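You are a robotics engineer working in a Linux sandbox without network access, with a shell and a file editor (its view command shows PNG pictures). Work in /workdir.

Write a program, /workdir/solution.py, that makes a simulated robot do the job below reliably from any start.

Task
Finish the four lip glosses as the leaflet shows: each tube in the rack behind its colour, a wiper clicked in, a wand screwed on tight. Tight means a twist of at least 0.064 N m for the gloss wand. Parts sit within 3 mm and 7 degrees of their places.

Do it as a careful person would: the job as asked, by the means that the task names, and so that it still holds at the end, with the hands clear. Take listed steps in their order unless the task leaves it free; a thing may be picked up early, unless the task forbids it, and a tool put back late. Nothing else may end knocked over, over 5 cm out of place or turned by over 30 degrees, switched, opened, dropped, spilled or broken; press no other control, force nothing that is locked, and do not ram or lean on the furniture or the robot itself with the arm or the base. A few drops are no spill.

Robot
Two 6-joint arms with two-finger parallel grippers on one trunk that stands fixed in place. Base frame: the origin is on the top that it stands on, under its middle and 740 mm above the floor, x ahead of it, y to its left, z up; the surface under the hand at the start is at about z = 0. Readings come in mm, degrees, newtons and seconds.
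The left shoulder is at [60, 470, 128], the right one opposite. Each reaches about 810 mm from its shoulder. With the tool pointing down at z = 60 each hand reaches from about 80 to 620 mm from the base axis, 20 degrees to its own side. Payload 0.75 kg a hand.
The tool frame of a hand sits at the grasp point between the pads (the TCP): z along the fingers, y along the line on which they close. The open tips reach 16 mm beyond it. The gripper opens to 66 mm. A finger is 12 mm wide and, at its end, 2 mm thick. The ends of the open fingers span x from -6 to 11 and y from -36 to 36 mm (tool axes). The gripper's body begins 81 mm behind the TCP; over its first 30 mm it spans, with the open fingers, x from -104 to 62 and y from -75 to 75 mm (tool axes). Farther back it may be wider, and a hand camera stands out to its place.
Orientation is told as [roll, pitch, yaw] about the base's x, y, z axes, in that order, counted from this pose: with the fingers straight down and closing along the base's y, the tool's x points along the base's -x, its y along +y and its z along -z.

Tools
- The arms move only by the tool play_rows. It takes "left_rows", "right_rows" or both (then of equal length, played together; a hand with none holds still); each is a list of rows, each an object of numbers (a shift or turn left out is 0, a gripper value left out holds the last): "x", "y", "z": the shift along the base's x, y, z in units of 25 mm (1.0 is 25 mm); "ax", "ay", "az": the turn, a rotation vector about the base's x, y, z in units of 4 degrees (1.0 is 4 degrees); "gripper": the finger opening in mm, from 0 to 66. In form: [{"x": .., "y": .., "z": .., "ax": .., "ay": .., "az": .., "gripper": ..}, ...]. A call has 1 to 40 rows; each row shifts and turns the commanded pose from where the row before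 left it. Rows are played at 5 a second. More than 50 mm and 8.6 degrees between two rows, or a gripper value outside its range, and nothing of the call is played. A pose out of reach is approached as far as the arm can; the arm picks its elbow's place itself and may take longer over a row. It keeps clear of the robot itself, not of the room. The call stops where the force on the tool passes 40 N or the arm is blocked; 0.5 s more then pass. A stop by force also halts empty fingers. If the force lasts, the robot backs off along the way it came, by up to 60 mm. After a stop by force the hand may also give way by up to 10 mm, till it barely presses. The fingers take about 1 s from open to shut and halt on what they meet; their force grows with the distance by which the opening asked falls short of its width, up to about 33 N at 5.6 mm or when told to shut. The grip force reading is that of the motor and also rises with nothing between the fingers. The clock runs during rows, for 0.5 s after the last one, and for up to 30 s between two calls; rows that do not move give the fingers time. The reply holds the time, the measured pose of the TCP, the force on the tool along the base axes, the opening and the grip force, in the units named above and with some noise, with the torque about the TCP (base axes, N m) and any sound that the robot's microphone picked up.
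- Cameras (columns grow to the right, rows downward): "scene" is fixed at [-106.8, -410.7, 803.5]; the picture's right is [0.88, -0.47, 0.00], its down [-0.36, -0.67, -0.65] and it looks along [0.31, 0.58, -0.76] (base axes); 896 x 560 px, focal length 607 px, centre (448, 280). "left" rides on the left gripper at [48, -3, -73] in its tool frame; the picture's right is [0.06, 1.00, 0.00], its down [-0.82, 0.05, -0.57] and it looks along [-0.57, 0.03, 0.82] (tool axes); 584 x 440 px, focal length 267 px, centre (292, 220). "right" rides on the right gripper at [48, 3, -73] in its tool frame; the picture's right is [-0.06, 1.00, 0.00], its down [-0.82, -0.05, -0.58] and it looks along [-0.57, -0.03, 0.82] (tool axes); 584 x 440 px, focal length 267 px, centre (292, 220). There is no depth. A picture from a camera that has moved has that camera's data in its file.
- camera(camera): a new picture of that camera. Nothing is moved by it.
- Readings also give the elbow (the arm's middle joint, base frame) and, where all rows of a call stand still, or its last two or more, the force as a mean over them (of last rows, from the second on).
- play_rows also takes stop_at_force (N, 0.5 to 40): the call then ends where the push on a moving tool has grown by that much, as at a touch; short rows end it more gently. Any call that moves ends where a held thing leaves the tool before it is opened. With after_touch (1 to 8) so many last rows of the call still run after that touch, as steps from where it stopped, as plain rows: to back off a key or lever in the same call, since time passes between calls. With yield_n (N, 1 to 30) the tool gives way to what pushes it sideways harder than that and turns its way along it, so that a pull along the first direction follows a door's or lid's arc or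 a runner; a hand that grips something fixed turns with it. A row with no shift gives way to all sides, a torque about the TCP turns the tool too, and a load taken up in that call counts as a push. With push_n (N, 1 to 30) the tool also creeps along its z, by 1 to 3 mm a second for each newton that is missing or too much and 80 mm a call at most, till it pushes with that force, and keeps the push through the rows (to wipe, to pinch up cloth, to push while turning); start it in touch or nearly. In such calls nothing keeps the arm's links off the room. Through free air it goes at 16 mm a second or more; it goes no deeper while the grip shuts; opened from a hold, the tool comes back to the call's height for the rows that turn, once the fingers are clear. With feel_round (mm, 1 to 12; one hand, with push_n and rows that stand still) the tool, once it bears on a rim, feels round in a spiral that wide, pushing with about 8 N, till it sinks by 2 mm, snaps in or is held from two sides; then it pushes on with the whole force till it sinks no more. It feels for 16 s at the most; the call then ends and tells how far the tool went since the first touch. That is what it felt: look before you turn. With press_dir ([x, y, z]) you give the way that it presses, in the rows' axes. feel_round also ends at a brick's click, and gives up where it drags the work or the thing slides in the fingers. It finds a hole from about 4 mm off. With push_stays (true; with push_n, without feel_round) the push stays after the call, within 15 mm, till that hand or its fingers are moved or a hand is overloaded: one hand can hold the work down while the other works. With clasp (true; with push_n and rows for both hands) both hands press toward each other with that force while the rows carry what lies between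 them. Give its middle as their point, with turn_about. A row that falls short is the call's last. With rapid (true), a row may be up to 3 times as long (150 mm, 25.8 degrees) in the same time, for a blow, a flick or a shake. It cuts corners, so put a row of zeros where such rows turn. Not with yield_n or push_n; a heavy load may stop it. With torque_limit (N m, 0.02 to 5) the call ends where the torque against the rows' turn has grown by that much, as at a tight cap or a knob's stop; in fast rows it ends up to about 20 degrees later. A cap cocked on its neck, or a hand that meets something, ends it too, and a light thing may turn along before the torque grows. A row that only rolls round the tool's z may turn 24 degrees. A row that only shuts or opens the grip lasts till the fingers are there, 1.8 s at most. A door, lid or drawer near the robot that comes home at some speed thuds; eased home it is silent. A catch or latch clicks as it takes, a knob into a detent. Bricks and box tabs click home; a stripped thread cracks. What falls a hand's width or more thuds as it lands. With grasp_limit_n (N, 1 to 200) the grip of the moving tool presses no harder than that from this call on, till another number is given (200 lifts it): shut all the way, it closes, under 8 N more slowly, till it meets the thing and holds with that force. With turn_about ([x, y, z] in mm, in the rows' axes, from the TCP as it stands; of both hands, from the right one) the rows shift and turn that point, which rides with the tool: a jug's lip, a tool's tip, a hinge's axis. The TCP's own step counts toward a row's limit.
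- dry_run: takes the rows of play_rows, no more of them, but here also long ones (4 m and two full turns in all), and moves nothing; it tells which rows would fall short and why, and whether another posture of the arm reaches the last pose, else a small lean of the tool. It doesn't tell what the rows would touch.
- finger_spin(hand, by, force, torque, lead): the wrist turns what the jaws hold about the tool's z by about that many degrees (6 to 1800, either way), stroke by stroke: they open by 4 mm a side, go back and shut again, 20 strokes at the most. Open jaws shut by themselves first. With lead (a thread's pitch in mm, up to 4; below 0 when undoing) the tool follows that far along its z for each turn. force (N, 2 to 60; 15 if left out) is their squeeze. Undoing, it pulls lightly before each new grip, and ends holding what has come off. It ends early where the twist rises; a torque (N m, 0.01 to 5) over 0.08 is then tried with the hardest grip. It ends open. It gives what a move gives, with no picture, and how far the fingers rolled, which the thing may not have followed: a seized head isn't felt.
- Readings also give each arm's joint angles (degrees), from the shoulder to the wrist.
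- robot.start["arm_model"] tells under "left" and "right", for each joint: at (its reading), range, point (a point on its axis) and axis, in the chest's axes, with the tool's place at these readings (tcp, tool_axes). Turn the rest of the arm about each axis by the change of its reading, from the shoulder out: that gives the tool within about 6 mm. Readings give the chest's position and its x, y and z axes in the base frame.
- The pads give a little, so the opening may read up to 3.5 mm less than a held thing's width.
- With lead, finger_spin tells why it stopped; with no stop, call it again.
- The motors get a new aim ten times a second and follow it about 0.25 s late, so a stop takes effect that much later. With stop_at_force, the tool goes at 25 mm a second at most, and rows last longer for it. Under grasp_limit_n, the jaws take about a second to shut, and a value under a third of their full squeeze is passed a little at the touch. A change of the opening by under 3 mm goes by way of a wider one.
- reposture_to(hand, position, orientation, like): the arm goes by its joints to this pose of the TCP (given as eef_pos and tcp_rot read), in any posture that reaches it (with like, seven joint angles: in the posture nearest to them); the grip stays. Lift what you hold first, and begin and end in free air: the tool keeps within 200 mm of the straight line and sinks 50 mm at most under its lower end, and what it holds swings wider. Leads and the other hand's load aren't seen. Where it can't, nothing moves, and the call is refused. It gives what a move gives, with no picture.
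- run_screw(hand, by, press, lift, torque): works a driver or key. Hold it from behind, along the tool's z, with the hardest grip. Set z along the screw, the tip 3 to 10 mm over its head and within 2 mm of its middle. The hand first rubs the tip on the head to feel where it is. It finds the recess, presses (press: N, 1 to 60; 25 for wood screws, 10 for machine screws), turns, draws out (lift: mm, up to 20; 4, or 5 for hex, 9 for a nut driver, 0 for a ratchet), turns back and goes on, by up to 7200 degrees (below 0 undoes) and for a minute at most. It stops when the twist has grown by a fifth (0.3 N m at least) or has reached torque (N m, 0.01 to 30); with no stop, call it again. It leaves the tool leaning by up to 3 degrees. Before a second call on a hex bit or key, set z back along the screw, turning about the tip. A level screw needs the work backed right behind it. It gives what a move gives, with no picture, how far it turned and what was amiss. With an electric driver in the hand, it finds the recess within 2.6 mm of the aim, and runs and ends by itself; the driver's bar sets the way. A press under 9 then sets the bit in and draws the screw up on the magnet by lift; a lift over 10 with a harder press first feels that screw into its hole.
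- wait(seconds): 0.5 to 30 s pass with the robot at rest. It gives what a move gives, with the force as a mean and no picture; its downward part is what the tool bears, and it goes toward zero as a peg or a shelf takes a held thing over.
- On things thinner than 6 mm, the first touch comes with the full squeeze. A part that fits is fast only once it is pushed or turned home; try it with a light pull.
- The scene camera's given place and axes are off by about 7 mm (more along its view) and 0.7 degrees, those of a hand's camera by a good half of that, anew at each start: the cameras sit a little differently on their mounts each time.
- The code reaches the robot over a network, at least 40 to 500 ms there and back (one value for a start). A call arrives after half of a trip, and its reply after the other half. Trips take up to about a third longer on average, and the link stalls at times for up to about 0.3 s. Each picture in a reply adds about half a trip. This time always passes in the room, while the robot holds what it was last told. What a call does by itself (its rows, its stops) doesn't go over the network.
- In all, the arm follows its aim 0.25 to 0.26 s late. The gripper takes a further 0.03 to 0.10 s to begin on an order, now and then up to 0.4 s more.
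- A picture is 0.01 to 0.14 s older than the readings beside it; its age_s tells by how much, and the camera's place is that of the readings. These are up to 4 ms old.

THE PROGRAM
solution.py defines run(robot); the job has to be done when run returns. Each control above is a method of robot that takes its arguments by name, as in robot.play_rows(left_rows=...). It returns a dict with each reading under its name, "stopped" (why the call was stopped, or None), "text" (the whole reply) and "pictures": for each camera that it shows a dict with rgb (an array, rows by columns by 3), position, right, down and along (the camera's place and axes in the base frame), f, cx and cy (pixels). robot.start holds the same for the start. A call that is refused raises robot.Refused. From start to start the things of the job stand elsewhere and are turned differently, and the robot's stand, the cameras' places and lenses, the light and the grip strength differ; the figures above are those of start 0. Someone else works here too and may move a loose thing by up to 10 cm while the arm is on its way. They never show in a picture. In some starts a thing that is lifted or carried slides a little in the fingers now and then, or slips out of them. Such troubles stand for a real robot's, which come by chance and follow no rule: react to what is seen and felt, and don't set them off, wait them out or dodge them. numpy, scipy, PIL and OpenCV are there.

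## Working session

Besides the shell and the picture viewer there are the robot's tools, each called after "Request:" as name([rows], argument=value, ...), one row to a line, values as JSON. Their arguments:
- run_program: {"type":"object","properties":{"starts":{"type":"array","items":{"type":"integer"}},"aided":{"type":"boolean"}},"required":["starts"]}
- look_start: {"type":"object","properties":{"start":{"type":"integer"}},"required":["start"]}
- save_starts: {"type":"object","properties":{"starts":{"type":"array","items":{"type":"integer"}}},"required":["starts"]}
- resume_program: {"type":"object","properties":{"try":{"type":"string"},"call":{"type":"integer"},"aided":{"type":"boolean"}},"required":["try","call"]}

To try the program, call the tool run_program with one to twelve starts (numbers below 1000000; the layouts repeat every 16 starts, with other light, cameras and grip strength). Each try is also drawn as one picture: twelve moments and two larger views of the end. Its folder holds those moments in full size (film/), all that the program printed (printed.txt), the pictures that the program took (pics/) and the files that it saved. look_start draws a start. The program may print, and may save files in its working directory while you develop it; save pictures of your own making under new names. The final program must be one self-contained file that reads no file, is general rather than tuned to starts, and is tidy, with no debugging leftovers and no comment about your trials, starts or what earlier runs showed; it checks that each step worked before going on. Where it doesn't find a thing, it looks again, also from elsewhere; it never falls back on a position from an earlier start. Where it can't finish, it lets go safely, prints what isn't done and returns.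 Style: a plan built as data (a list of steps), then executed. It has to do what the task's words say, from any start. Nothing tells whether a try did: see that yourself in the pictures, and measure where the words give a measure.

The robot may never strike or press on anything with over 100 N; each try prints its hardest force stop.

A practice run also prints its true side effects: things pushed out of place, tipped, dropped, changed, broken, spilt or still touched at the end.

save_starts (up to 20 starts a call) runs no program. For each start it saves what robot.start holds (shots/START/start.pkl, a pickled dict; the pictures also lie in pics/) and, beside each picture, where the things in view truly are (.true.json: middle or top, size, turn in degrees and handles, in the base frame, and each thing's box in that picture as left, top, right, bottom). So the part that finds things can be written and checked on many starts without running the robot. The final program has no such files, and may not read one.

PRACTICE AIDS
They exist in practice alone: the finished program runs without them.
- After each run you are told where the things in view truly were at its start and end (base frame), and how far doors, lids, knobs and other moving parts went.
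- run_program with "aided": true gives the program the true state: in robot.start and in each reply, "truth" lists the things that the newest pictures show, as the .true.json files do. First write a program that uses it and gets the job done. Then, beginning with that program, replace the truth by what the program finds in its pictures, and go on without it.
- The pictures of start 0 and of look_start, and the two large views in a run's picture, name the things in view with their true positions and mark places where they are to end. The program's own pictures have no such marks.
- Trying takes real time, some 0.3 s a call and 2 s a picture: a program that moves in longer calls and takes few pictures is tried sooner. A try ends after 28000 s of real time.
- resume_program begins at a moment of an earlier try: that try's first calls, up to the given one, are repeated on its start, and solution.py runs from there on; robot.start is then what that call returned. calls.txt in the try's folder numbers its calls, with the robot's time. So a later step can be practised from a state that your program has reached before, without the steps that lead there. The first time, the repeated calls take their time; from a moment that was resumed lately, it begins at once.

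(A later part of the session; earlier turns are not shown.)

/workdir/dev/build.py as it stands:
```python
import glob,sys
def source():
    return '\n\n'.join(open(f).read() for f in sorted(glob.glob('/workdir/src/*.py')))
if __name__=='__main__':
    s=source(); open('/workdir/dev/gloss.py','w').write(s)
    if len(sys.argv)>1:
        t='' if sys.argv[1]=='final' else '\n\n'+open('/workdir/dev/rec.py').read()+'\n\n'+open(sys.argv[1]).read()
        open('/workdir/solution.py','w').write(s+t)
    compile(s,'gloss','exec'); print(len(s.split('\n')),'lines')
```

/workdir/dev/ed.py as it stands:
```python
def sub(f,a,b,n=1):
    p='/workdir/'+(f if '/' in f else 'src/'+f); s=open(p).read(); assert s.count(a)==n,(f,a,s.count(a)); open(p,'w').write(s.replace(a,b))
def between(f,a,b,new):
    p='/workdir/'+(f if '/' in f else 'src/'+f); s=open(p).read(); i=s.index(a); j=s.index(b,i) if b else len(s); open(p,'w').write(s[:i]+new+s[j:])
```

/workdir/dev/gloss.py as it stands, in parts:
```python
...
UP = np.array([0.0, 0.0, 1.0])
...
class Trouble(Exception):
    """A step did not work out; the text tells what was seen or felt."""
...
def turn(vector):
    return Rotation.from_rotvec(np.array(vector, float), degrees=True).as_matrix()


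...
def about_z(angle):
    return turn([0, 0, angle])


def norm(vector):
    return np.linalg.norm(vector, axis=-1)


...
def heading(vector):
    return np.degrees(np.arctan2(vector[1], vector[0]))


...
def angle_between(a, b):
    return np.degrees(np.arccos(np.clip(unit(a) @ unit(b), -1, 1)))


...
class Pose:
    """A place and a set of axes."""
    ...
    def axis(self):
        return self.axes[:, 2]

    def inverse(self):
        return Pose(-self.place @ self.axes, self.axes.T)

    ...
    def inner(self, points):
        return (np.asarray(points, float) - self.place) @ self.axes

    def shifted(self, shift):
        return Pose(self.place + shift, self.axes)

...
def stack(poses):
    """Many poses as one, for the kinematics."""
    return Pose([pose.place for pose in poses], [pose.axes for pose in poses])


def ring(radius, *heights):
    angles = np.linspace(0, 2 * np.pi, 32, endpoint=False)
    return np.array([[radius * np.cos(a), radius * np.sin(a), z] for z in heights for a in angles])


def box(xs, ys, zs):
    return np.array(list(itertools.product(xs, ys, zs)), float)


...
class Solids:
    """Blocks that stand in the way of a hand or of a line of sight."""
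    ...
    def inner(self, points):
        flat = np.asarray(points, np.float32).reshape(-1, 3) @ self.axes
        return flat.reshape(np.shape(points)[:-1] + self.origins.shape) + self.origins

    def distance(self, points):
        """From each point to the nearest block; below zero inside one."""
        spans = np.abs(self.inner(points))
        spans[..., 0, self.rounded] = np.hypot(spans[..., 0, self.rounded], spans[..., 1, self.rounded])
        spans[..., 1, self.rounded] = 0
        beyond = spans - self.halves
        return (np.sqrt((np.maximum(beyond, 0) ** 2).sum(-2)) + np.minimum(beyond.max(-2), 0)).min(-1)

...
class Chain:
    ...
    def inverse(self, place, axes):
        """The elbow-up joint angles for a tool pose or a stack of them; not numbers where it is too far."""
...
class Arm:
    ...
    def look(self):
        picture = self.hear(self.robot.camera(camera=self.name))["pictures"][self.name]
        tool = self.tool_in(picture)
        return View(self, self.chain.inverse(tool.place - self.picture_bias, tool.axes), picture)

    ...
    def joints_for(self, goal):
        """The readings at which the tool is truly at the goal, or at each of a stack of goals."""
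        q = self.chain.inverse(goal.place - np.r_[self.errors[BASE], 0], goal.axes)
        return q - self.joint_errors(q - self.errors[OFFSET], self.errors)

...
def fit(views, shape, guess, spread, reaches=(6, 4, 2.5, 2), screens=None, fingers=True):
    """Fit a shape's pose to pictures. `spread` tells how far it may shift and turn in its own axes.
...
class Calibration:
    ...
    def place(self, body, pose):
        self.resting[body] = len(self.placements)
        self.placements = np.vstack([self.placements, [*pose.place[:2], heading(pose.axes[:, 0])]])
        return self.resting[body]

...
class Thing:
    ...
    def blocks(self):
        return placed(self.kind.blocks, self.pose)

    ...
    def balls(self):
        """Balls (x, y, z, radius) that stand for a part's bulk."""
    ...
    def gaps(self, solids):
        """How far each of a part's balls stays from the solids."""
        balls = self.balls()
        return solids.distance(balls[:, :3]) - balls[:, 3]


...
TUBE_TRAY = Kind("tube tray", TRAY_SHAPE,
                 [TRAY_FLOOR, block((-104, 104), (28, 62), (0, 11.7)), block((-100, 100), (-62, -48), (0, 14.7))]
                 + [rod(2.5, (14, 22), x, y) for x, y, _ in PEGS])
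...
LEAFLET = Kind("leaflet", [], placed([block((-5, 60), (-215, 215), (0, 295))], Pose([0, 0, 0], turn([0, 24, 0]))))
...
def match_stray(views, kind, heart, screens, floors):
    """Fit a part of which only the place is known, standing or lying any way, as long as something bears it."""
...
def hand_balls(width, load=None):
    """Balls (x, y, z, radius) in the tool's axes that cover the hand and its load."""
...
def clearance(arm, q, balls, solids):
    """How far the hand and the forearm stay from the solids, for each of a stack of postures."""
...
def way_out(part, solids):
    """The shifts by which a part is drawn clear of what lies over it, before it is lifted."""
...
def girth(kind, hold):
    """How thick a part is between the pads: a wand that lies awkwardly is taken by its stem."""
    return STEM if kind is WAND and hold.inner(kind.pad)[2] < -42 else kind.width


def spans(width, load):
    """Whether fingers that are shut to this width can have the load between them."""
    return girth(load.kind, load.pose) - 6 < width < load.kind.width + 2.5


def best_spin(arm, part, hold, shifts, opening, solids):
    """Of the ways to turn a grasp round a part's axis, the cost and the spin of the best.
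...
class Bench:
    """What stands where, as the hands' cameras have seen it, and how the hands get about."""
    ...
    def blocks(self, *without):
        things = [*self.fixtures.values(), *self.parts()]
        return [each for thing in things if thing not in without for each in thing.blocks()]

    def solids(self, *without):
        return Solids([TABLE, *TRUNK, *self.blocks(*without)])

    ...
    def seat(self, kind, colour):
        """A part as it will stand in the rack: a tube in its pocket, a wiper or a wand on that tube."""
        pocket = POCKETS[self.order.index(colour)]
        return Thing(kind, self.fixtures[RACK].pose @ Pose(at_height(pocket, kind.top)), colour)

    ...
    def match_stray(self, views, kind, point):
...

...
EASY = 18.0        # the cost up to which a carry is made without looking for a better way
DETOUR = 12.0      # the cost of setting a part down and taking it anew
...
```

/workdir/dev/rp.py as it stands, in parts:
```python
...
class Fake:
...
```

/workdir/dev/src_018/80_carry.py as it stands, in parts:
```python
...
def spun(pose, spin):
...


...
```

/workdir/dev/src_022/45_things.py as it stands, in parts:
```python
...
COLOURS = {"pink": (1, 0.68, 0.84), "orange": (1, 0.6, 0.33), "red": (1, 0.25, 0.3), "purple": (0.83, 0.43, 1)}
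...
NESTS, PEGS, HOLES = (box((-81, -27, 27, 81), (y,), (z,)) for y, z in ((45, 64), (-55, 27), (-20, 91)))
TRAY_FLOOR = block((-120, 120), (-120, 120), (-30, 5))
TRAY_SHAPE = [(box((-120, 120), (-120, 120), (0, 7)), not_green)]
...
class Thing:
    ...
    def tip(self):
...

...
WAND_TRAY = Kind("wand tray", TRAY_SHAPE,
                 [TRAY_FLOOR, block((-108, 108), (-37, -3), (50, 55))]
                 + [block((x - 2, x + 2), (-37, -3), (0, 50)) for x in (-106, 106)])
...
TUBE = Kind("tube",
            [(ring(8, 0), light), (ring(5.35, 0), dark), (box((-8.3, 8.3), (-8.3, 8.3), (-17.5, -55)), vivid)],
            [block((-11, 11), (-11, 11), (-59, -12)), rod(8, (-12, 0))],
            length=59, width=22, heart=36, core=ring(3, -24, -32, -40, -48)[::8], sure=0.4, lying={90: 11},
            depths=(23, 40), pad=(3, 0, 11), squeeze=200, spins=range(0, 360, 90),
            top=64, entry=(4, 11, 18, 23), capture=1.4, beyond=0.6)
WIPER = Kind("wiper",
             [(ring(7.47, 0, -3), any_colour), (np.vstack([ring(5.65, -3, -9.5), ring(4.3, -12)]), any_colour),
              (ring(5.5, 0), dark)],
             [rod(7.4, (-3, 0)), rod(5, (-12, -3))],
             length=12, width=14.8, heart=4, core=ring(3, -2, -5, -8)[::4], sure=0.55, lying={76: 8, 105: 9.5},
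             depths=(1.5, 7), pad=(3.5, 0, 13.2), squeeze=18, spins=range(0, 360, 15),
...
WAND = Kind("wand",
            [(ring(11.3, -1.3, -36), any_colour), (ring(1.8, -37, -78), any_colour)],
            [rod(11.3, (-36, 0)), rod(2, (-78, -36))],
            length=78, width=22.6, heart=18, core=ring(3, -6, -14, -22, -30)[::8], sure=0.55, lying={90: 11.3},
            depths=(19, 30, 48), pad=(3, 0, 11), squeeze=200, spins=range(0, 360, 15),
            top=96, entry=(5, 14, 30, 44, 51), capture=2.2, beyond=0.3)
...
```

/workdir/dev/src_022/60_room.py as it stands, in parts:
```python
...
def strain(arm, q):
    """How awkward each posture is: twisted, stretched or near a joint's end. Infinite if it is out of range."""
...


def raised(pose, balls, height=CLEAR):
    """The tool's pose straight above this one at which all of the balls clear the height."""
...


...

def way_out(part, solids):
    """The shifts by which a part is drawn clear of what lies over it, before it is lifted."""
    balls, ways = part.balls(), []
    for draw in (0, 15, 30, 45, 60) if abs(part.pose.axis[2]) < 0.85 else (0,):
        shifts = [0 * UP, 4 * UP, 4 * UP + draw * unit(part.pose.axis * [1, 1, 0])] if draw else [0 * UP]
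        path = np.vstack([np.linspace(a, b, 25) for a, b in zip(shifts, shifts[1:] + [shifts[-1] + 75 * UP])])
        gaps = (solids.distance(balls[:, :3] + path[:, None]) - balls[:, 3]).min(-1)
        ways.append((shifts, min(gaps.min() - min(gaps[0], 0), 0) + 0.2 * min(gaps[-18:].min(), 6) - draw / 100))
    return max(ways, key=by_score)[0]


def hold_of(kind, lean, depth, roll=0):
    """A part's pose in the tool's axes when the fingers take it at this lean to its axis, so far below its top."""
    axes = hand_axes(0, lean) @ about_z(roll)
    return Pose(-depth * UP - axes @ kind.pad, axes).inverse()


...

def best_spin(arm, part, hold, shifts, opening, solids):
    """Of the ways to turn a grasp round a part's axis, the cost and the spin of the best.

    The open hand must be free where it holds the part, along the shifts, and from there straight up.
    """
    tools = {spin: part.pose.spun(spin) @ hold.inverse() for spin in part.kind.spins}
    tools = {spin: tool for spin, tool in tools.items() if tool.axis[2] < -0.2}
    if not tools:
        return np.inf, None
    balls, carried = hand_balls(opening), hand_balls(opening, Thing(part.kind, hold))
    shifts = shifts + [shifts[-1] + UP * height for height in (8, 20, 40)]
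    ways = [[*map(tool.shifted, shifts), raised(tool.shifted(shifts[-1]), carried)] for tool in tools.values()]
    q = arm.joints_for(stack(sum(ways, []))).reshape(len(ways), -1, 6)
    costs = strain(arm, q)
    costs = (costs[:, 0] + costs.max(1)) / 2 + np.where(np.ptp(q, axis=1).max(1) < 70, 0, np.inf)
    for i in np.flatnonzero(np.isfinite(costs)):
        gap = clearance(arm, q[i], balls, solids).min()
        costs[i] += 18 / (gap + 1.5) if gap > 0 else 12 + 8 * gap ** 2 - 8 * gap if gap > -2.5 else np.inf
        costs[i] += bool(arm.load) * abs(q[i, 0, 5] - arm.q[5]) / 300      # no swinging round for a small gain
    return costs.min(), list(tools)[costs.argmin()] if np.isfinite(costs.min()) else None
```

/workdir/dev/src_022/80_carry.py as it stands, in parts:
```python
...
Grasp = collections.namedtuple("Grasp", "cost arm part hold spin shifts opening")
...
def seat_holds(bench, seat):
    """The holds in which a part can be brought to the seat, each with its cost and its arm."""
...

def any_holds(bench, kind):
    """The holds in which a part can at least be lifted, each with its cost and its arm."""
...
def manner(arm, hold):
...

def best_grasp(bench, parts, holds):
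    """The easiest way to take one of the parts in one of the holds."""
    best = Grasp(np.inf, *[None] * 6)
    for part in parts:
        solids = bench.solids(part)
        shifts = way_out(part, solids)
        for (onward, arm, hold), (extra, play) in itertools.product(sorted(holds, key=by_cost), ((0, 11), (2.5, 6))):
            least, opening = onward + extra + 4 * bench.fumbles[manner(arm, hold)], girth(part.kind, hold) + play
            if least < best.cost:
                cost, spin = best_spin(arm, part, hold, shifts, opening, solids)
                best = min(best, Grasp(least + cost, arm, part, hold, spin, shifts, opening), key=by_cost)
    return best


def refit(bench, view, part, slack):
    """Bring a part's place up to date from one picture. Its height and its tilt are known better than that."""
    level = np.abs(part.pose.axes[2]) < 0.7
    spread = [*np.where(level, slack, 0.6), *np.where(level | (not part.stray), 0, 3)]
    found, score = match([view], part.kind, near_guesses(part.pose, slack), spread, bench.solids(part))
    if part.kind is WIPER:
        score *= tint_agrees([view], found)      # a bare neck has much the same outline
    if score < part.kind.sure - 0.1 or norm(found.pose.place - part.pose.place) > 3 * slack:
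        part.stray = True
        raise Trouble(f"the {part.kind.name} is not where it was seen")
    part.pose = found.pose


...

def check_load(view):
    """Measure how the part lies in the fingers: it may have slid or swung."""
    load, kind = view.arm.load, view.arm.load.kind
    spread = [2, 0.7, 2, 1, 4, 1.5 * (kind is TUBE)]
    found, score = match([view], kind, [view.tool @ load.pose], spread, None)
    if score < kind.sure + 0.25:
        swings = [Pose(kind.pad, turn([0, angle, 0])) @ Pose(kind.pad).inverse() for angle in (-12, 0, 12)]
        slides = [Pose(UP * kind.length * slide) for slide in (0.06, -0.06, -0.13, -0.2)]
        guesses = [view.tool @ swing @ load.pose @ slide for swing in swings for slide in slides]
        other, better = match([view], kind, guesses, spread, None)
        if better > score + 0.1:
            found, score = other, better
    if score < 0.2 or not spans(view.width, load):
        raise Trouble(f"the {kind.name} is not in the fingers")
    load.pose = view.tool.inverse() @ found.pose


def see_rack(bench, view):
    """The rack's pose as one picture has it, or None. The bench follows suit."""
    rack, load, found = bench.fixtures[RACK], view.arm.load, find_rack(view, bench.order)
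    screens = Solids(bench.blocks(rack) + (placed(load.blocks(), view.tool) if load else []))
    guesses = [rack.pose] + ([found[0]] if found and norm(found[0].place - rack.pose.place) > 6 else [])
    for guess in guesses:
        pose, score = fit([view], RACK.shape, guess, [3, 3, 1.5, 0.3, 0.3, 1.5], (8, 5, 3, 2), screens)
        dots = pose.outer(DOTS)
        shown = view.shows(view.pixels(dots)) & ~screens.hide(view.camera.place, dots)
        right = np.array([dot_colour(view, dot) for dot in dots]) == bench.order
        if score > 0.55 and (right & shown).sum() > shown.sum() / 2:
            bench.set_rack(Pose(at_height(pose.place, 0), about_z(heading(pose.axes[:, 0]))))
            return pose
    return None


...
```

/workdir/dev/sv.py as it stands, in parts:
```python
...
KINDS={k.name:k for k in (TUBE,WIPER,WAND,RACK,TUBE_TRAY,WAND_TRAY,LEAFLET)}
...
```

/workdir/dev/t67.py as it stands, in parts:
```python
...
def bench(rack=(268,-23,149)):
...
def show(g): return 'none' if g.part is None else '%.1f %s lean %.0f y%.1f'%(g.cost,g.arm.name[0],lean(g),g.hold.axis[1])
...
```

```bash
cd /workdir/dev; export OMP_NUM_THREADS=1; python - <<'EOF'
from ed import *
sub('45_things.py','''            [(ring(11.3, -1.3, -36), any_colour), (ring(1.8, -37, -78), any_colour)],
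''','''            [(solid, any_colour) for solid in (ring(11.15, -1.3, -36), ring(1.6, -37, -67), APPLICATOR)],
''')
sub('45_things.py','''TRAY_FLOOR = ''','''APPLICATOR = np.vstack([ring(*each) for each in ((2, -67), (2.4, -71), (2.1, -74.5), (1.4, -76.6), (0.6, -78))])
TRAY_FLOOR = ''')
between('80_carry.py','def check_load(view):','def see_rack(','''def check_load(view):
    """Measure how the part lies in the fingers: it may have slid along itself, or swung round the pads."""
    load, kind, fits = view.arm.load, view.arm.load.kind, []
    for angle, slide in itertools.product((-12, -6, 0, 6, 12), (0.06, 0.03, 0, -0.03, -0.07, -0.13, -0.2)):
        swing = Pose(kind.pad, turn([0, angle, 0])) @ Pose(kind.pad).inverse()
        guess = view.tool @ swing @ load.pose @ Pose(UP * kind.length * slide)
        pose, score = fit([view], kind.shape, guess, [2, 0.7, 2, 1, 4, 1.5 * (kind is TUBE)])
        hold = view.tool.inverse() @ pose
        aside = norm((hold.inner(kind.pad) - load.pose.inner(kind.pad))[:2])
        fits.append((hold, score, score - angle_between(hold.axis, load.pose.axis) / 200 - aside / 50))
    hold, score, _ = max(fits, key=by_score)
    if score < 0.2 or not spans(view.width, load):
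        raise Trouble(f"the {kind.name} is not in the fingers")
    load.pose = hold


''')
EOF
python build.py; cat > t78.py <<'EOF'
from sv import *
import json
from t67 import show,lean
D=load('024_start100'); F=Fake(D); B=Bench(F); B.order=None
n=[n for n in D['notes'] if n[1]=='bench'][-1]
for a,e in zip(B.arms,n[3]): a.errors=e
for name,col,stray,p,ax in n[2]:
    if name in ('rack','tube tray','wand tray','leaflet'): B.fixtures[KINDS[name]]=Thing(KINDS[name],Pose(p,ax))
B.order=['purple','red','orange','pink']
if norm(B.seat(TUBE,'pink').pose.place[:2]-[424,95])>20: B.order=B.order[::-1]
for c in COLOURS:
    for K in (TUBE,WIPER,WAND):
        if not (K is WAND and c=='purple'): B.mounted[K,c]=B.seat(K,c)
B.bare=box(np.arange(60,200,40),np.arange(-200,200,40),(0,))
def pic(run,i,width=66):
    f=glob.glob(f'/workdir/runs/{run}/pics/{i:03d}_*.png')[0]; d=json.load(open(f[:-4]+'.json')); d['rgb']=cv2.imread(f)[...,::-1].copy()
    a=B.arms['right' in f]; a.width=width; F.next={'pictures':{a.name:d}}; return a.look()
if __name__=='__main__':
    V=[pic('022_start100',i) for i in (603,605,607,611,700)]
    w,s=B.match_stray(V,WAND,np.array([262,-85,16.])); T=B.fixtures[WAND_TRAY].pose
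    print(s,w.pose.place,w.pose.axis,'in tray',T.inner(w.pose.place),T.inner(w.tip()))
    pickle.dump(w.pose,open('/tmp/w100.pkl','wb'))
    w.stray=True; B.loose=[w]; holds=seat_holds(B,B.seat(WAND,'purple'))
    for H in (holds,any_holds(B,WAND)):
        g=best_grasp(B,[w],H); print(show(g))
        if g.part:
            tool=w.pose.spun(g.spin)@g.hold.inverse(); print(g.hold.inner(WAND.pad),g.shifts,g.opening,'tool in tray',T.inner(tool.place),T.axes.T@tool.axis, T.axes.T@tool.axes[:,1])
            print([round(float(clearance(g.arm,g.arm.joints_for(tool.shifted(s)),hand_balls(g.opening),B.solids(w))),1) for s in g.shifts+[g.shifts[-1]+UP*h for h in (4,8,14,20,30,40,50,60,70)]])
    for c,arm,h in any_holds(B,WAND):
        S=B.solids(w); c2,spin=best_spin(arm,w,h,way_out(w,S),girth(WAND,h)+6,S)
        if spin is not None: print(arm.name,'depth %.0f lean %.0f'%(-h.inner(WAND.pad)[2],np.degrees(np.arctan2(-h.axis[0],-h.axis[2]))),round(c+c2,1),spin)
EOF
python t78.py
```

```text
1972 lines
0.7430549534979938 [268.1  -88.42  16.91] [ 0.86  0.51 -0.02] in tray [-81.21 -28.53  16.91] [ -53.83 -101.55   18.67]
none
57.3 r lean -105 y0.0
[  0.   0. -19.] [array([0., 0., 0.]), array([0., 0., 4.]), array([51.46, 30.85,  4.  ])] 28.6 tool in tray [-74.99 -52.39  26.97] [ 0.15  0.31 -0.94] [0.9  0.34 0.26]
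[-1.4, -1.8, -1.8, -3.4, -1.7, -1.7, -1.7, -1.7, 1.8, 7.8, 16.8, 26.5]
right depth 19 lean 90 69.5 0
left depth 19 lean -105 56.3 165
right depth 19 lean -105 54.8 165
right depth 30 lean 90 81.6 0
right depth 30 lean 120 69.4 0
```

```bash
cd /workdir/dev; export OMP_NUM_THREADS=1; python - <<'EOF'
import json,glob
for s in (0,2,4,7,14):
    T={}
    for f in glob.glob(f'/workdir/shots/{s}/pics/*.true.json'):
        d=json.load(open(f)); d=d if isinstance(d,list) else d.get('things',d)
        for t in d: T[t['name'],tuple(t['centre'])]=t
    print(s)
    for t in T.values():
        if 'tray' in t['name'] or 'rack' in t['name'] or 'leaflet' in t['name'] or ('wand' in t['name'] and t['tilt']>2): print('  ',t['name'],t['centre'],t['yaw'],t['tilt'])
EOF
ls /workdir/runs | grep -E "start(7|71|103|55|23|87)$"; grep -n "choose_grasp\|take \|wand tray" /workdir/runs/020_start71/trace.txt | cut -c1-200 | tail -20
```

```text
0
   filling rack [306.0, 134.0, 14.0] -59.0 0
   gloss wand [270.0, -27.0, 39.0] 114.0 3
   gloss wand [269.0, -258.0, 18.0] -99.0 92
   wand tray [299.0, -146.0, 28.0] -87.0 0
   tube tray [284.0, 388.0, 11.0] -86.0 0
   gloss leaflet [547.0, 160.0, 133.0] -91.0 0
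2
   filling rack [255.0, 47.0, 14.0] 152.0 0
   gloss wand [260.0, -358.0, 51.0] 145.0 7
   wand tray [297.0, -247.0, 28.0] -97.0 0
   tube tray [300.0, 276.0, 11.0] -92.0 0
   gloss leaflet [561.0, 13.0, 133.0] -86.0 0
4
   filling rack [353.0, 129.0, 14.0] 161.0 0
   gloss wand [294.0, -84.0, 17.0] 121.0 90
   wand tray [310.0, -165.0, 28.0] -80.0 0
   tube tray [346.0, 413.0, 11.0] -89.0 0
   gloss leaflet [612.0, 117.0, 133.0] -89.0 0
7
   filling rack [269.0, 8.0, 14.0] -92.0 0
   gloss wand [255.0, -242.0, 17.0] 88.0 90
   wand tray [286.0, -267.0, 28.0] -93.0 0
   tube tray [298.0, 310.0, 11.0] -83.0 0
   gloss leaflet [570.0, -86.0, 133.0] -92.0 0
14
   filling rack [267.0, -23.0, 14.0] 148.0 0
   gloss wand [274.0, -369.0, 38.0] 40.0 11
   wand tray [297.0, -245.0, 28.0] -89.0 0
   tube tray [292.0, 326.0, 11.0] -99.0 0
   gloss leaflet [561.0, 9.0, 133.0] -87.0 0
005_start7
006_start7
012_start7
019_start55
020_start71
022_start103
159: 178    434     take  cost 10.6 left <wiper  [236.  415.6   9.9] ax[-0.12  0.96  0.27] err[ 0.7 -0.1 -3.7] tilt77> lean -80 spin 180 n1 open 26
165: 189    461     take RAISED Trouble('the left arm was stopped: stopped in row 3 (left hand): the force on the tool passed its limit at 40 N (the readings are from after the stop); the commanded po
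166: 189    461   choose_grasp RAISED Trouble('the left arm was stopped: stopped in row 3 (left hand): the force on the tool passed its limit at 40 N (the readings are from after the stop); the comman
178:                <wand tray  [ 281.4 -266.3    0. ] ax[ 0. -0.  1.] err[ -4.6   0.7 -14.5] tilt0>
191: 237    589   choose_grasp -> cost 16.7 left <wiper  [236.5 417.5  13. ] ax[-0.02  0.98  0.2 ] err[ 0.6  1.6 -0.1] tilt77> lean 55 spin 15 n1 open 26
192: 237    589   take  cost 16.7 left <wiper  [236.5 417.5  13. ] ax[-0.02  0.98  0.2 ] err[ 0.6  1.6 -0.1] tilt77> lean 55 spin 15 n1 open 26
244: 303    706   choose_grasp -> cost 3.0 left <wiper  [253.  224.3  26.6] ax[0. 0. 1.] err[-1.   1.3 -0.4] tilt0> lean -0 spin 0 n1 open 26
245: 303    706   take  cost 3.0 left <wiper  [253.  224.3  26.6] ax[0. 0. 1.] err[-1.   1.3 -0.4] tilt0> lean -0 spin 0 n1 open 26
271: 334    759   choose_grasp -> cost 4.1 left <wiper  [246.7 277.9  26.3] ax[0. 0. 1.] err[-0.3  0.9 -0.7] tilt0> lean -0 spin 0 n1 open 26
272: 334    759   take  cost 4.1 left <wiper  [246.7 277.9  26.3] ax[0. 0. 1.] err[-0.3  0.9 -0.7] tilt0> lean -0 spin 0 n1 open 26
312: 385    844   choose_grasp -> cost 6.2 left <wiper  [240.4 331.5  26. ] ax[0. 0. 1.] err[ 0.4  0.5 -1. ] tilt0> lean 10 spin 180 n1 open 26
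313: 385    844   take  cost 6.2 left <wiper  [240.4 331.5  26. ] ax[0. 0. 1.] err[ 0.4  0.5 -1. ] tilt0> lean 10 spin 180 n1 open 26
341: 421    915   choose_grasp -> cost 12.0 right <wand  [ 211.9 -238.5   16.5] ax[-1.    0.06  0.01] err[-4.2  1.3 -0.8] tilt90> lean 50 spin 0 n3 open 34
342: 421    915   take  cost 12.0 right <wand  [ 211.9 -238.5   16.5] ax[-1.    0.06  0.01] err[-4.2  1.3 -0.8] tilt90> lean 50 spin 0 n3 open 34
366: 458    982   choose_grasp -> cost 4.4 right <wand  [ 266.5 -184.4   90.2] ax[0. 0. 1.] err[ 6.5  2.6 -0.8] tilt0> lean 10 spin 150 n1 open 34
367: 458    982   take  cost 4.4 right <wand  [ 266.5 -184.4   90.2] ax[0. 0. 1.] err[ 6.5  2.6 -0.8] tilt0> lean 10 spin 150 n1 open 34
403: 514   1068   choose_grasp -> cost 3.1 right <wand  [ 260.6 -292.2   90.3] ax[0. 0. 1.] err[ 4.6  0.8 -0.7] tilt0> lean -0 spin 135 n1 open 34
404: 514   1068   take  cost 3.1 right <wand  [ 260.6 -292.2   90.3] ax[0. 0. 1.] err[ 4.6  0.8 -0.7] tilt0> lean -0 spin 135 n1 open 34
425: 540   1113   choose_grasp -> cost 2.6 right <wand  [ 257.6 -346.    90.6] ax[0. 0. 1.] err[ 2.6  1.  -0.4] tilt0> lean -0 spin 120 n1 open 34
426: 540   1113   take  cost 2.6 right <wand  [ 257.6 -346.    90.6] ax[0. 0. 1.] err[ 2.6  1.  -0.4] tilt0> lean -0 spin 120 n1 open 34
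```

```bash
cd /workdir/dev; export OMP_NUM_THREADS=1; cat > t79.py <<'EOF'
"""lying wands round the stand: how well does the planner do?"""
from t67 import *
LAY={0:((306,134,-59),(299,-146,-87),(284,388,-86),(447,160),(269,-258,18),-99),
     4:((353,129,161),(310,-165,-80),(346,413,-89),(512,117),(294,-84,17),121),
     7:((269,8,-92),(286,-267,-93),(298,310,-83),(470,-86),(255,-242,17),88)}
def lay(n,hanging=3):
    r,w,t,l,c,yaw=LAY[n]; B=bench(r)
    for K,(x,y,a) in ((TUBE_TRAY,t),(WAND_TRAY,w)): B.fixtures[K]=Thing(K,Pose([x,y,0],about_z(a)))
    B.fixtures[LEAFLET]=Thing(LEAFLET,Pose([*l,0]))
    for col in COLOURS: B.mounted[WIPER,col]=B.seat(WIPER,col)
    slots=sorted(B.slots(WAND),key=lambda s:-norm(s.place-c))[:hanging]
    B.loose=[Thing(WAND,s) for s in slots]
    B.bare=box(np.arange(60,440,40),np.arange(-560,560,40),(0,)); B.bare=B.bare[Solids([B.fixtures[k].blocks()[0] for k in (TUBE_TRAY,WAND_TRAY)]).distance(B.bare)>42]
    return B,np.array(c,float),yaw
def wand(B,c,yaw):
    ax=about_z(yaw-90)@turn([0,90,0]); w=Thing(WAND,Pose(np.r_[c[:2],16.5]+39*ax[:,2],ax)); w.stray=True; return w
def dense(B,g):
    w=g.part; tool=w.pose.spun(g.spin)@g.hold.inverse(); S=B.solids(w)
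    path=np.vstack([np.linspace(a,b,30) for a,b in zip(g.shifts,g.shifts[1:]+[g.shifts[-1]+90*UP])])
    q=g.arm.joints_for(stack([tool.shifted(s) for s in path])); b=w.balls()
    return clearance(g.arm,q,hand_balls(g.opening),S).min(),(S.distance(b[:,:3]+path[8:,None])-b[:,3]).min()
def plan(B,w):
    holds=seat_holds(B,B.seat(WAND,'purple')); g=best_grasp(B,[w],holds); how='direct'
    if g.cost>EASY:
        a=best_grasp(B,[w],any_holds(B,WAND))
        if a.cost<g.cost-DETOUR-min(holds,key=by_cost)[0]: g,how=a,'aside'
    return g,how
def tell(B,g,how):
    if g.part is None: return 'NONE'
    h,p=dense(B,g); T=B.fixtures[WAND_TRAY].pose
    return '%s %s depth %.0f draw %s open %.0f hand %.1f part %.1f%s'%(how,show(g),-g.hold.inner(WAND.pad)[2],(g.part.pose.axes.T@g.shifts[-1]).round()[1:],g.opening,h,p,' <<<<' if min(h,p+1)<0 else '')
if __name__=='__main__':
  N=int(sys.argv[1]); rng=np.random.default_rng(int(sys.argv[2]))
  for n in LAY:
    k=0
    while k<N:
        B,c,yaw=lay(n,0); T=B.fixtures[WAND_TRAY].pose
        if k: d=rng.uniform(40,100)*about_z(rng.uniform(0,360))[0]; c=c+d; yaw+=rng.uniform(-15,15)
        w=wand(B,c,yaw); b=w.balls()
        if np.abs(T.inner(b[:,:3])[:,:2]).max()>108 or w.gaps(Solids(B.fixtures[WAND_TRAY].blocks()[1:])).min()<1: continue
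        if k and np.abs(T.inner(b[:,:3])[:,1]+20).min()>40: continue
        k+=1; B.loose.append(w); t0=time.time(); g,how=plan(B,w)
        print(n,T.inner(w.pose.place)[:2].round(),T.inner(w.tip())[:2].round(),tell(B,g,how),'%.0fs'%(time.time()-t0),flush=True)
EOF
time python t79.py 10 1
```

```text
Still running in the background as job /tmp/bash_jobs.1000/5938118fd59d (pid 2625).
```

```bash
cat /tmp/bash_jobs.1000/5938118fd59d/stdout /tmp/bash_jobs.1000/5938118fd59d/stderr; ls /tmp/bash_jobs.1000/5938118fd59d; ps aux | grep t79 | head -3
```

```text
pid
stderr
stdout
waiter
agent     2759  0.0  0.0   4320  2664 ?        S    14:43   0:00 grep t79
```

```bash
kill -- -$(cat /tmp/bash_jobs.1000/5938118fd59d/pid); cd /workdir/dev; export OMP_NUM_THREADS=1; python - <<'EOF'
from ed import *
sub('dev/t79.py',"if np.abs(T.inner(b[:,:3])[:,:2]).max()>108 or w.gaps(Solids(B.fixtures[WAND_TRAY].blocks()[1:])).min()<1: continue","if k and (np.abs(T.inner(b[:,:3])[:,:2]).max()>112 or w.gaps(Solids(B.fixtures[WAND_TRAY].blocks()[1:])).min()<1): continue")
EOF
timeout 400 python t79.py 10 1
```

```text
0 [102. -74.] [118.   2.] direct 11.4 r lean 50 y0.0 depth 19 draw [ 0. 60.] open 34 hand 4.5 part -0.0 1s
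0 [77. -3.] [107.  69.] aside 4.6 r lean -120 y0.0 depth 19 draw [0. 0.] open 34 hand 3.0 part -1.3 <<<< 2s
0 [ 61. -71.] [76.  6.] direct 11.1 r lean 50 y0.0 depth 19 draw [ 0. 60.] open 34 hand 4.5 part 1.3 1s
0 [ 41. -56.] [65. 19.] direct 55.9 r lean 55 y0.0 depth 19 draw [ 0. 60.] open 29 hand -1.6 part 1.3 <<<< 3s
0 [  6. -84.] [20. -8.] direct 11.0 r lean 50 y0.0 depth 19 draw [ 0. 45.] open 34 hand 4.5 part 1.3 1s
0 [  92. -115.] [109. -39.] direct 11.2 r lean 50 y0.0 depth 19 draw [-0. 15.] open 34 hand 4.5 part 1.3 1s
0 [  74. -101.] [ 76. -23.] direct 11.4 r lean 50 y0.0 depth 19 draw [ 0. 30.] open 34 hand 4.5 part 1.3 1s
0 [ 63. -52.] [72. 26.] direct 25.3 r lean 50 y0.0 depth 19 draw [ 0. 60.] open 29 hand -0.3 part -3.3 <<<< 3s
0 [41. -5.] [58. 71.] aside 3.6 r lean -120 y0.0 depth 19 draw [0. 0.] open 34 hand 4.6 part -2.4 <<<< 2s
0 [ 29. -27.] [54. 47.] aside 53.1 r lean -90 y0.0 depth 48 draw [ 0. 45.] open 10 hand -4.1 part -3.5 <<<< 3s
4 [-97.  35.] [-69. -38.] aside 5.0 r lean 80 y0.0 depth 19 draw [ 0. 45.] open 34 hand 3.9 part 1.3 3s
4 [-8. 77.] [19.  4.] aside 2.6 r lean 90 y0.0 depth 19 draw [0. 0.] open 34 hand 6.1 part 7.2 1s
4 [-64.  -5.] [-44. -80.] NONE 3s
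4 [-16.  57.] [  8. -17.] aside 2.6 r lean 90 y0.0 depth 19 draw [ 0. 30.] open 34 hand 6.1 part 1.3 2s
4 [-56.  25.] [-31. -49.] aside 58.3 r lean 80 y0.0 depth 19 draw [-0. 60.] open 34 hand -1.9 part 1.3 <<<< 3s
4 [ 7. 23.] [ 26. -53.] direct 21.4 r lean 55 y0.0 depth 19 draw [-0. 60.] open 29 hand 0.6 part 1.3 3s
4 [-58.  23.] [-20. -46.] aside 61.7 r lean 65 y0.0 depth 19 draw [ 0. 60.] open 29 hand -1.9 part 1.3 <<<< 3s
4 [-26.  81.] [-3.  6.] aside 2.6 r lean 90 y0.0 depth 19 draw [0. 0.] open 34 hand 6.1 part 9.4 2s
4 [-85. -26.] [ -62. -100.] aside 62.9 r lean -90 y0.0 depth 48 draw [-0. 60.] open 15 hand -4.1 part -3.5 <<<< 3s
4 [-46.  42.] [-27. -34.] aside 3.3 r lean 80 y0.0 depth 19 draw [-0. 45.] open 34 hand 5.4 part 1.3 2s
7 [-24.   7.] [-23. -71.] direct 73.3 r lean 50 y0.0 depth 19 draw [-0. 30.] open 34 hand -2.1 part -3.5 <<<< 3s
7 [ 30. -13.] [ 34. -91.] aside 50.7 r lean 90 y0.0 depth 48 draw [ 0. 45.] open 15 hand -4.1 part -3.5 <<<< 3s
7 [50. 26.] [ 36. -51.] aside 8.2 r lean -50 y0.0 depth 19 draw [ 0. 60.] open 34 hand 1.1 part 1.3 3s
7 [-89.  18.] [-96. -59.] aside 15.6 r lean -50 y0.0 depth 19 draw [-0. 60.] open 34 hand -0.4 part 1.3 <<<< 3s
7 [32. 74.] [43. -3.] aside 2.5 r lean 90 y0.0 depth 19 draw [-0. 15.] open 34 hand 6.1 part 1.3 1s
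7 [ 16. -32.] [   6. -109.] aside 4.5 r lean -105 y0.0 depth 19 draw [0. 0.] open 34 hand 3.7 part -5.2 <<<< 2s
7 [-36.  58.] [-24. -19.] aside 2.5 r lean 90 y0.0 depth 19 draw [ 0. 30.] open 34 hand 6.1 part 1.3 2s
7 [-67. -35.] [ -71. -112.] aside 3.4 r lean -105 y0.0 depth 19 draw [0. 0.] open 34 hand 5.2 part -2.5 <<<< 2s
7 [-36.  74.] [-43.  -3.] aside 2.6 r lean 90 y0.0 depth 19 draw [ 0. 15.] open 34 hand 6.1 part 1.3 2s
7 [69.  4.] [ 84. -73.] direct 88.0 r lean 50 y0.0 depth 19 draw [ 0. 30.] open 34 hand -2.5 part -3.5 <<<< 3s
```

```bash
cd /workdir/dev; export OMP_NUM_THREADS=1; python - <<'EOF'
from ed import *
between('60_room.py','def way_out(part, solids):','def hold_of(','''def waypoints(shifts, step):
    """Points along the way through some shifts, no farther apart than the step."""
    legs = [np.linspace(a, b, int(norm(b - a) / step) + 2)[1:] for a, b in zip(shifts, shifts[1:])]
    return np.vstack([shifts[0], *legs])


def ways_out(part, solids):
    """The ways by which a part is drawn clear of what lies over it, before it is lifted: cost and shifts of each."""
    balls = part.balls()

    def rated(shifts):
        path = waypoints(shifts + [shifts[-1] + 76 * UP], 2.5)
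        gaps = (solids.distance(balls[:, :3] + path[:, None]) - balls[:, 3]).min(-1)
        scrape, tightness = max(min(gaps[0], 0) - gaps.min(), 0), max(7 - gaps[-24:].min(), 0)
        return 12 * scrape + tightness + norm(shifts[-1]) / 30, shifts

    ways = [rated([0 * UP])]
    if ways[0][0] > 1 and abs(part.pose.axis[2]) < 0.85:
        for angle in heading(part.pose.axis) + np.arange(0, 360, 45):
            draws = [[0 * UP, 4 * UP, about_z(angle) @ [draw, 0, 4]] for draw in range(12, 90, 12)]
            ways.append(min(map(rated, draws), key=by_cost))
    least = min(map(by_cost, ways))
    return [(cost - least, shifts) for cost, shifts in sorted(ways, key=by_cost) if cost < least + 6]


''')
between('60_room.py','def best_spin(',None,'''def crowding(gaps):
    """The cost of leaving no more than these gaps. A graze is dear, and more than that is ruled out."""
    return np.select([gaps > 0, gaps > -2.5], [18 / (np.abs(gaps) + 1.5), 12 + 8 * gaps * (gaps - 1)], np.inf)


def best_spin(arm, part, hold, shifts, opening, solids):
    """Of the ways to turn a grasp round a part's axis, the cost and the spin of the best.

    The open hand must be free where it holds the part, along the shifts, and from there straight up.
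    """
    tools = {spin: part.pose.spun(spin) @ hold.inverse() for spin in part.kind.spins}
    tools, best = {spin: tool for spin, tool in tools.items() if tool.axis[2] < -0.2}, (np.inf, None)
    if not tools:
        return best
    balls, carried = hand_balls(opening), hand_balls(opening, Thing(part.kind, hold))
    shifts = waypoints(shifts + [shifts[-1] + 41 * UP], 7)
    ways = [[*map(tool.shifted, shifts), raised(tool.shifted(shifts[-1]), carried)] for tool in tools.values()]
    q = arm.joints_for(stack(sum(ways, []))).reshape(len(ways), -1, 6)
    costs = strain(arm, q)
    costs = (costs[:, 0] + costs.max(1)) / 2 + np.where(np.ptp(q, axis=1).max(1) < 70, 0, np.inf)
    costs += bool(arm.load) * np.nan_to_num(np.abs(q[:, 0, 5] - arm.q[5])) / 300      # no swinging round for little
    bounds = costs + crowding(clearance(arm, q[:, 0], balls, solids))
    for i in np.argsort(bounds):
        if bounds[i] < best[0]:
            cost = costs[i] + crowding(clearance(arm, q[i], balls, solids).min())
            best = min(best, (cost, list(tools)[i]), key=by_cost)
    return best
''')
between('80_carry.py','def best_grasp(','def refit(','''def best_grasp(bench, parts, holds):
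    """The easiest way to take one of the parts in one of the holds."""
    best, plays = Grasp(np.inf, *[None] * 6), ((0, 11), (2.5, 6))
    for part in parts:
        solids = bench.solids(part)
        choices = itertools.product(ways_out(part, solids), sorted(holds, key=by_cost), plays)
        for (draw, shifts), (onward, arm, hold), (narrow, play) in choices:
            least = draw + onward + narrow + 4 * bench.fumbles[manner(arm, hold)]
            if least < best.cost:
                opening = girth(part.kind, hold) + play
                cost, spin = best_spin(arm, part, hold, shifts, opening, solids)
                best = min(best, Grasp(least + cost, arm, part, hold, spin, shifts, opening), key=by_cost)
    return best


''')
sub('45_things.py','depths=(19, 30, 48)','depths=(19, 30, 48, 60)')
sub('dev/t78.py','way_out(w,S)','ways_out(w,S)[0][1]')
EOF
python build.py; timeout 500 python t79.py 10 1; timeout 60 python t78.py | head -5
```

```text
1994 lines
0 [102. -74.] [118.   2.] direct 11.4 r lean 50 y0.0 depth 19 draw [8. 8.] open 34 hand 4.5 part 0.1 1s
0 [77. -3.] [107.  69.] aside 4.0 r lean -120 y0.0 depth 19 draw [ -0. -12.] open 34 hand 3.8 part 1.3 4s
0 [ 61. -71.] [76.  6.] direct 11.1 r lean 50 y0.0 depth 19 draw [ 0. 60.] open 34 hand 4.5 part 1.3 1s
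0 [ 41. -56.] [65. 19.] aside 10.7 r lean -135 y0.0 depth 60 draw [ -0. -72.] open 15 hand 3.6 part 1.3 10s
0 [  6. -84.] [20. -8.] direct 11.0 r lean 50 y0.0 depth 19 draw [ 0. 48.] open 34 hand 4.5 part 1.3 1s
0 [  92. -115.] [109. -39.] direct 11.2 r lean 50 y0.0 depth 19 draw [ 0. 12.] open 34 hand 4.5 part 1.3 1s
0 [  74. -101.] [ 76. -23.] direct 11.4 r lean 50 y0.0 depth 19 draw [ 0. 24.] open 34 hand 4.5 part 1.3 1s
0 [ 63. -52.] [72. 26.] aside 8.9 r lean -135 y0.0 depth 48 draw [ -0. -60.] open 15 hand 3.6 part 1.3 8s
0 [41. -5.] [58. 71.] aside 3.6 r lean -120 y0.0 depth 19 draw [ -0. -12.] open 34 hand 4.6 part 1.3 4s
0 [ 29. -27.] [54. 47.] aside 7.2 r lean -105 y0.0 depth 48 draw [ -0. -36.] open 15 hand 5.2 part 1.3 7s
4 [-97.  35.] [-69. -38.] aside 4.3 r lean 80 y0.0 depth 19 draw [-34.  34.] open 34 hand 3.9 part 1.3 4s
4 [-8. 77.] [19.  4.] aside 2.6 r lean 90 y0.0 depth 19 draw [0. 0.] open 34 hand 6.1 part 7.2 1s
4 [-64.  -5.] [-44. -80.] aside 8.3 r lean -120 y0.0 depth 48 draw [ 34. -34.] open 15 hand 4.6 part 1.3 8s
4 [-16.  57.] [  8. -17.] direct 14.8 r lean 55 y0.0 depth 19 draw [-72.   0.] open 34 hand 4.5 part 1.3 1s
4 [-56.  25.] [-31. -49.] aside 11.7 r lean 65 y0.0 depth 19 draw [-42.  42.] open 29 hand 0.8 part 1.3 11s
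4 [ 7. 23.] [ 26. -53.] direct 13.5 r lean 55 y0.0 depth 19 draw [-51.  51.] open 34 hand 4.5 part 1.3 1s
4 [-58.  23.] [-20. -46.] aside 61.7 r lean 65 y0.0 depth 19 draw [ 0. 60.] open 29 hand -1.9 part 1.3 <<<< 10s
4 [-26.  81.] [-3.  6.] aside 2.6 r lean 90 y0.0 depth 19 draw [0. 0.] open 34 hand 6.1 part 9.4 1s
4 [-85. -26.] [ -62. -100.] aside 5.2 r lean -135 y0.0 depth 19 draw [ 17. -17.] open 34 hand 3.6 part 1.3 6s
4 [-46.  42.] [-27. -34.] aside 3.1 r lean 80 y0.0 depth 19 draw [-34.  34.] open 34 hand 5.4 part 1.3 3s
7 [-24.   7.] [-23. -71.] aside 8.2 r lean -120 y0.0 depth 48 draw [  0. -60.] open 15 hand 4.6 part 1.3 9s
7 [ 30. -13.] [ 34. -91.] aside 7.2 r lean -90 y0.0 depth 48 draw [  0. -36.] open 15 hand 6.1 part 1.3 7s
7 [50. 26.] [ 36. -51.] aside 8.2 r lean -50 y0.0 depth 19 draw [-0. 60.] open 34 hand 1.1 part 1.3 9s
7 [-89.  18.] [-96. -59.] aside 17.8 r lean 135 y0.0 depth 60 draw [-59. -59.] open 10 hand 1.2 part 1.3 6s
7 [32. 74.] [43. -3.] aside 2.5 r lean 90 y0.0 depth 19 draw [ 0. 12.] open 34 hand 6.1 part 1.3 3s
7 [ 16. -32.] [   6. -109.] aside 4.4 r lean -120 y0.0 depth 19 draw [  0. -12.] open 34 hand 4.6 part 1.3 5s
7 [-36.  58.] [-24. -19.] aside 2.5 r lean 90 y0.0 depth 19 draw [ 0. 24.] open 34 hand 6.1 part 1.3 2s
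7 [-67. -35.] [ -71. -112.] aside 3.4 r lean -105 y0.0 depth 19 draw [  0. -12.] open 34 hand 5.2 part 1.3 3s
7 [-36.  74.] [-43.  -3.] aside 2.6 r lean 90 y0.0 depth 19 draw [-8.  8.] open 34 hand 6.1 part 1.3 4s
7 [69.  4.] [ 84. -73.] aside 11.7 r lean 105 y0.0 depth 60 draw [ 42. -42.] open 15 hand 2.8 part 1.3 7s
0.7430549534979938 [268.1  -88.42  16.91] [ 0.86  0.51 -0.02] in tray [-81.21 -28.53  16.91] [ -53.83 -101.55   18.67]
none
4.4 r lean -135 y0.0
[ -0.   0. -19.] [array([0., 0., 0.]), array([0., 0., 4.]), array([-23.28,   5.83,   4.  ])] 33.6 tool in tray [-71.11 -55.47  23.21] [-0.24  0.65 -0.72] [0.94 0.35 0.  ]
[5.3, 6.4, 9.3, 13.3, 17.3, 21.4, 19.4, 17.4, 18.5, 23.8, 30.8, 38.0]
```

```bash
cd /workdir/dev; export OMP_NUM_THREADS=1; python - <<'EOF'
from ed import *
sub('45_things.py','depths=(19, 30, 48, 60)','depths=(19, 10, 30, 48, 60)')
sub('dev/t79.py',"        w=wand(B,c,yaw)","        yaw+=180*(n==7)\n        w=wand(B,c,yaw)")
EOF
python build.py; (timeout 500 python t79.py 22 2 > /tmp/a.txt & timeout 500 python t79.py 22 3 > /tmp/b.txt; wait); cat /tmp/a.txt /tmp/b.txt | wc -l; cat /tmp/a.txt /tmp/b.txt | awk '{for(i=1;i<=NF;i++) if($i=="hand" && $(i+1)<2) print; if($0~/NONE/) print}'; grep -c "depth [46]" /tmp/a.txt /tmp/b.txt; grep "^7" /tmp/a.txt | head -1
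```

```text
1994 lines
132
4 [-38.  14.] [ -2. -54.] aside 24.0 r lean 135 y0.0 depth 60 draw [ 51. -51.] open 10 hand 0.1 part 1.3 12s
4 [-53.  18.] [-32. -57.] aside 9.3 r lean 65 y0.0 depth 10 draw [-51.  51.] open 34 hand 1.9 part 1.3 11s
4 [-44.  20.] [ -8. -49.] aside 14.3 r lean 65 y0.0 depth 10 draw [-42.  42.] open 29 hand 0.8 part 1.3 12s
7 [ 28. -56.] [18. 22.] direct 20.2 r lean 55 y0.0 depth 19 draw [-0. 72.] open 34 hand 0.5 part 1.3 10s
/tmp/a.txt:11
/tmp/b.txt:16
7 [-23. -71.] [-24.   7.] direct 11.3 r lean 50 y0.0 depth 19 draw [ 0. 60.] open 34 hand 4.5 part 1.3 1s
```

```bash
cd /workdir/dev; export OMP_NUM_THREADS=1; python - <<'EOF'
from ed import *
sub('60_room.py','[[0 * UP, 4 * UP, about_z(angle) @ [draw, 0, 4]] for draw','[[0 * UP, 9 * UP, about_z(angle) @ [draw, 0, 9]] for draw')
EOF
python build.py; diff trace.py trace_fault.py; timeout 300 python t79.py 8 2 | awk '{print}' | cut -c1-120
```

```text
1994 lines
72a73,90
> 
> def _fault():
>     import os,random
>     rnd=random.Random(int(os.getcwd().split('start')[-1]))
>     plan={k:(rnd.randrange(4),*rnd.choice([(1,0.6),(1,1),(2,0.4),(2,0.7),(2,1),(3,1)])) for k in ('tube','wiper','wand')}
>     _say('FAULT plan',plan)
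>     state=dict(load=None,n=collections.Counter(),calls=0); call=Arm.call
>     def g(arm,rows,**k):
>         if not arm.load or 'grasp_limit_n' in k: return call(arm,rows,**k)
>         name=arm.load.kind.name
>         if arm.load is not state['load']: state['load']=arm.load; state['n'][name]+=1; state['calls']=0
>         state['calls']+=1; nth,at,part=plan[name]
>         if state['n'][name]!=nth+1 or state['calls']!=at: return call(arm,rows,**k)
>         call(arm,rows[:max(1,int(len(rows)*part))],**k)
>         call(arm,[{'gripper':arm.width+6},{'x':0.},{'x':0.},{'gripper':0.}])
>         _say('FAULT dropped',name,arm.pose().place.round())
>         return 'the held thing left the tool'
>     Arm.call=g
0 [102. -74.] [118.   2.] direct 11.4 r lean 50 y0.0 depth 19 draw [8. 8.] open 34 hand 4.5 part 0.1 1s
0 [  78. -110.] [ 85. -32.] direct 11.3 r lean 50 y0.0 depth 19 draw [ 0. 12.] open 34 hand 4.5 part 2.7 1s
0 [  41. -103.] [ 61. -27.] direct 11.0 r lean 50 y0.0 depth 19 draw [17. 17.] open 34 hand 4.5 part 2.7 1s
0 [94.  3.] [103.  80.] aside 2.6 r lean -90 y0.0 depth 19 draw [ 8. -8.] open 34 hand 6.1 part 2.7 5s
0 [ 66. -18.] [71. 60.] aside 4.6 r lean -135 y0.0 depth 19 draw [ -0. -24.] open 34 hand 3.6 part 2.7 4s
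0 [ 77. -20.] [95. 56.] aside 8.6 r lean -90 y0.0 depth 48 draw [ -0. -36.] open 15 hand 6.1 part 2.7 5s
0 [ 73. -34.] [82. 44.] aside 9.1 r lean -105 y0.0 depth 48 draw [  0. -48.] open 15 hand 5.2 part 2.7 7s
0 [ 66. -21.] [77. 57.] aside 4.8 r lean -135 y0.0 depth 19 draw [  0. -36.] open 34 hand 3.2 part 2.7 5s
4 [-97.  35.] [-69. -38.] aside 4.3 r lean 80 y0.0 depth 19 draw [-34.  34.] open 34 hand 3.9 part 2.7 5s
4 [-82.  75.] [-46.   6.] aside 2.8 r lean 90 y0.0 depth 19 draw [0. 0.] open 34 hand 6.1 part 8.5 1s
4 [-50.  47.] [-18. -24.] aside 3.1 r lean 80 y0.0 depth 19 draw [-25.  25.] open 34 hand 5.4 part 2.7 3s
4 [-89.  76.] [-49.  10.] aside 2.8 r lean 90 y0.0 depth 19 draw [0. 0.] open 34 hand 6.1 part 12.3 1s
4 [-90. -11.] [-63. -84.] aside 10.3 r lean -105 y0.0 depth 48 draw [ -0. -36.] open 15 hand 3.6 part 2.7 6s
4 [-50.  19.] [-42. -59.] direct 17.0 r lean 55 y0.0 depth 19 draw [-59.  59.] open 34 hand 1.8 part 2.7 1s
4 [-19.  95.] [-9. 18.] aside 2.7 r lean 90 y0.0 depth 19 draw [0. 0.] open 34 hand 6.1 part 20.6 1s
4 [-73.  -2.] [-50. -76.] aside 10.3 r lean -120 y0.0 depth 48 draw [  0. -48.] open 15 hand 4.6 part 2.7 12s
7 [-23. -71.] [-24.   7.] direct 11.3 r lean 50 y0.0 depth 19 draw [ 0. 60.] open 34 hand 4.5 part 2.7 1s
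7 [-31.   1.] [-18.  78.] aside 3.1 r lean -105 y0.0 depth 19 draw [ 8. -8.] open 34 hand 5.2 part 2.7 4s
7 [  -5. -119.] [  2. -41.] direct 11.2 r lean 50 y0.0 depth 19 draw [-8.  8.] open 34 hand 4.5 part 2.7 1s
7 [ 61. -83.] [43. -7.] aside 4.1 r lean -80 y0.0 depth 19 draw [-34.  34.] open 34 hand 4.9 part 2.7 5s
7 [  -3. -119.] [-11. -42.] direct 11.8 r lean 50 y0.0 depth 19 draw [-0. 12.] open 34 hand 4.5 part 2.7 1s
7 [-90. -11.] [-103.   66.] aside 7.1 r lean -105 y0.0 depth 30 draw [ 17. -17.] open 34 hand 5.2 part 1.3 6s
7 [-29. -29.] [-35.  49.] aside 9.0 r lean 135 y0.0 depth 30 draw [  0. -36.] open 34 hand 3.9 part 2.7 9s
7 [ 25. -70.] [19.  8.] direct 13.8 r lean 55 y0.0 depth 19 draw [-0. 60.] open 34 hand 3.5 part 2.7 1s
```

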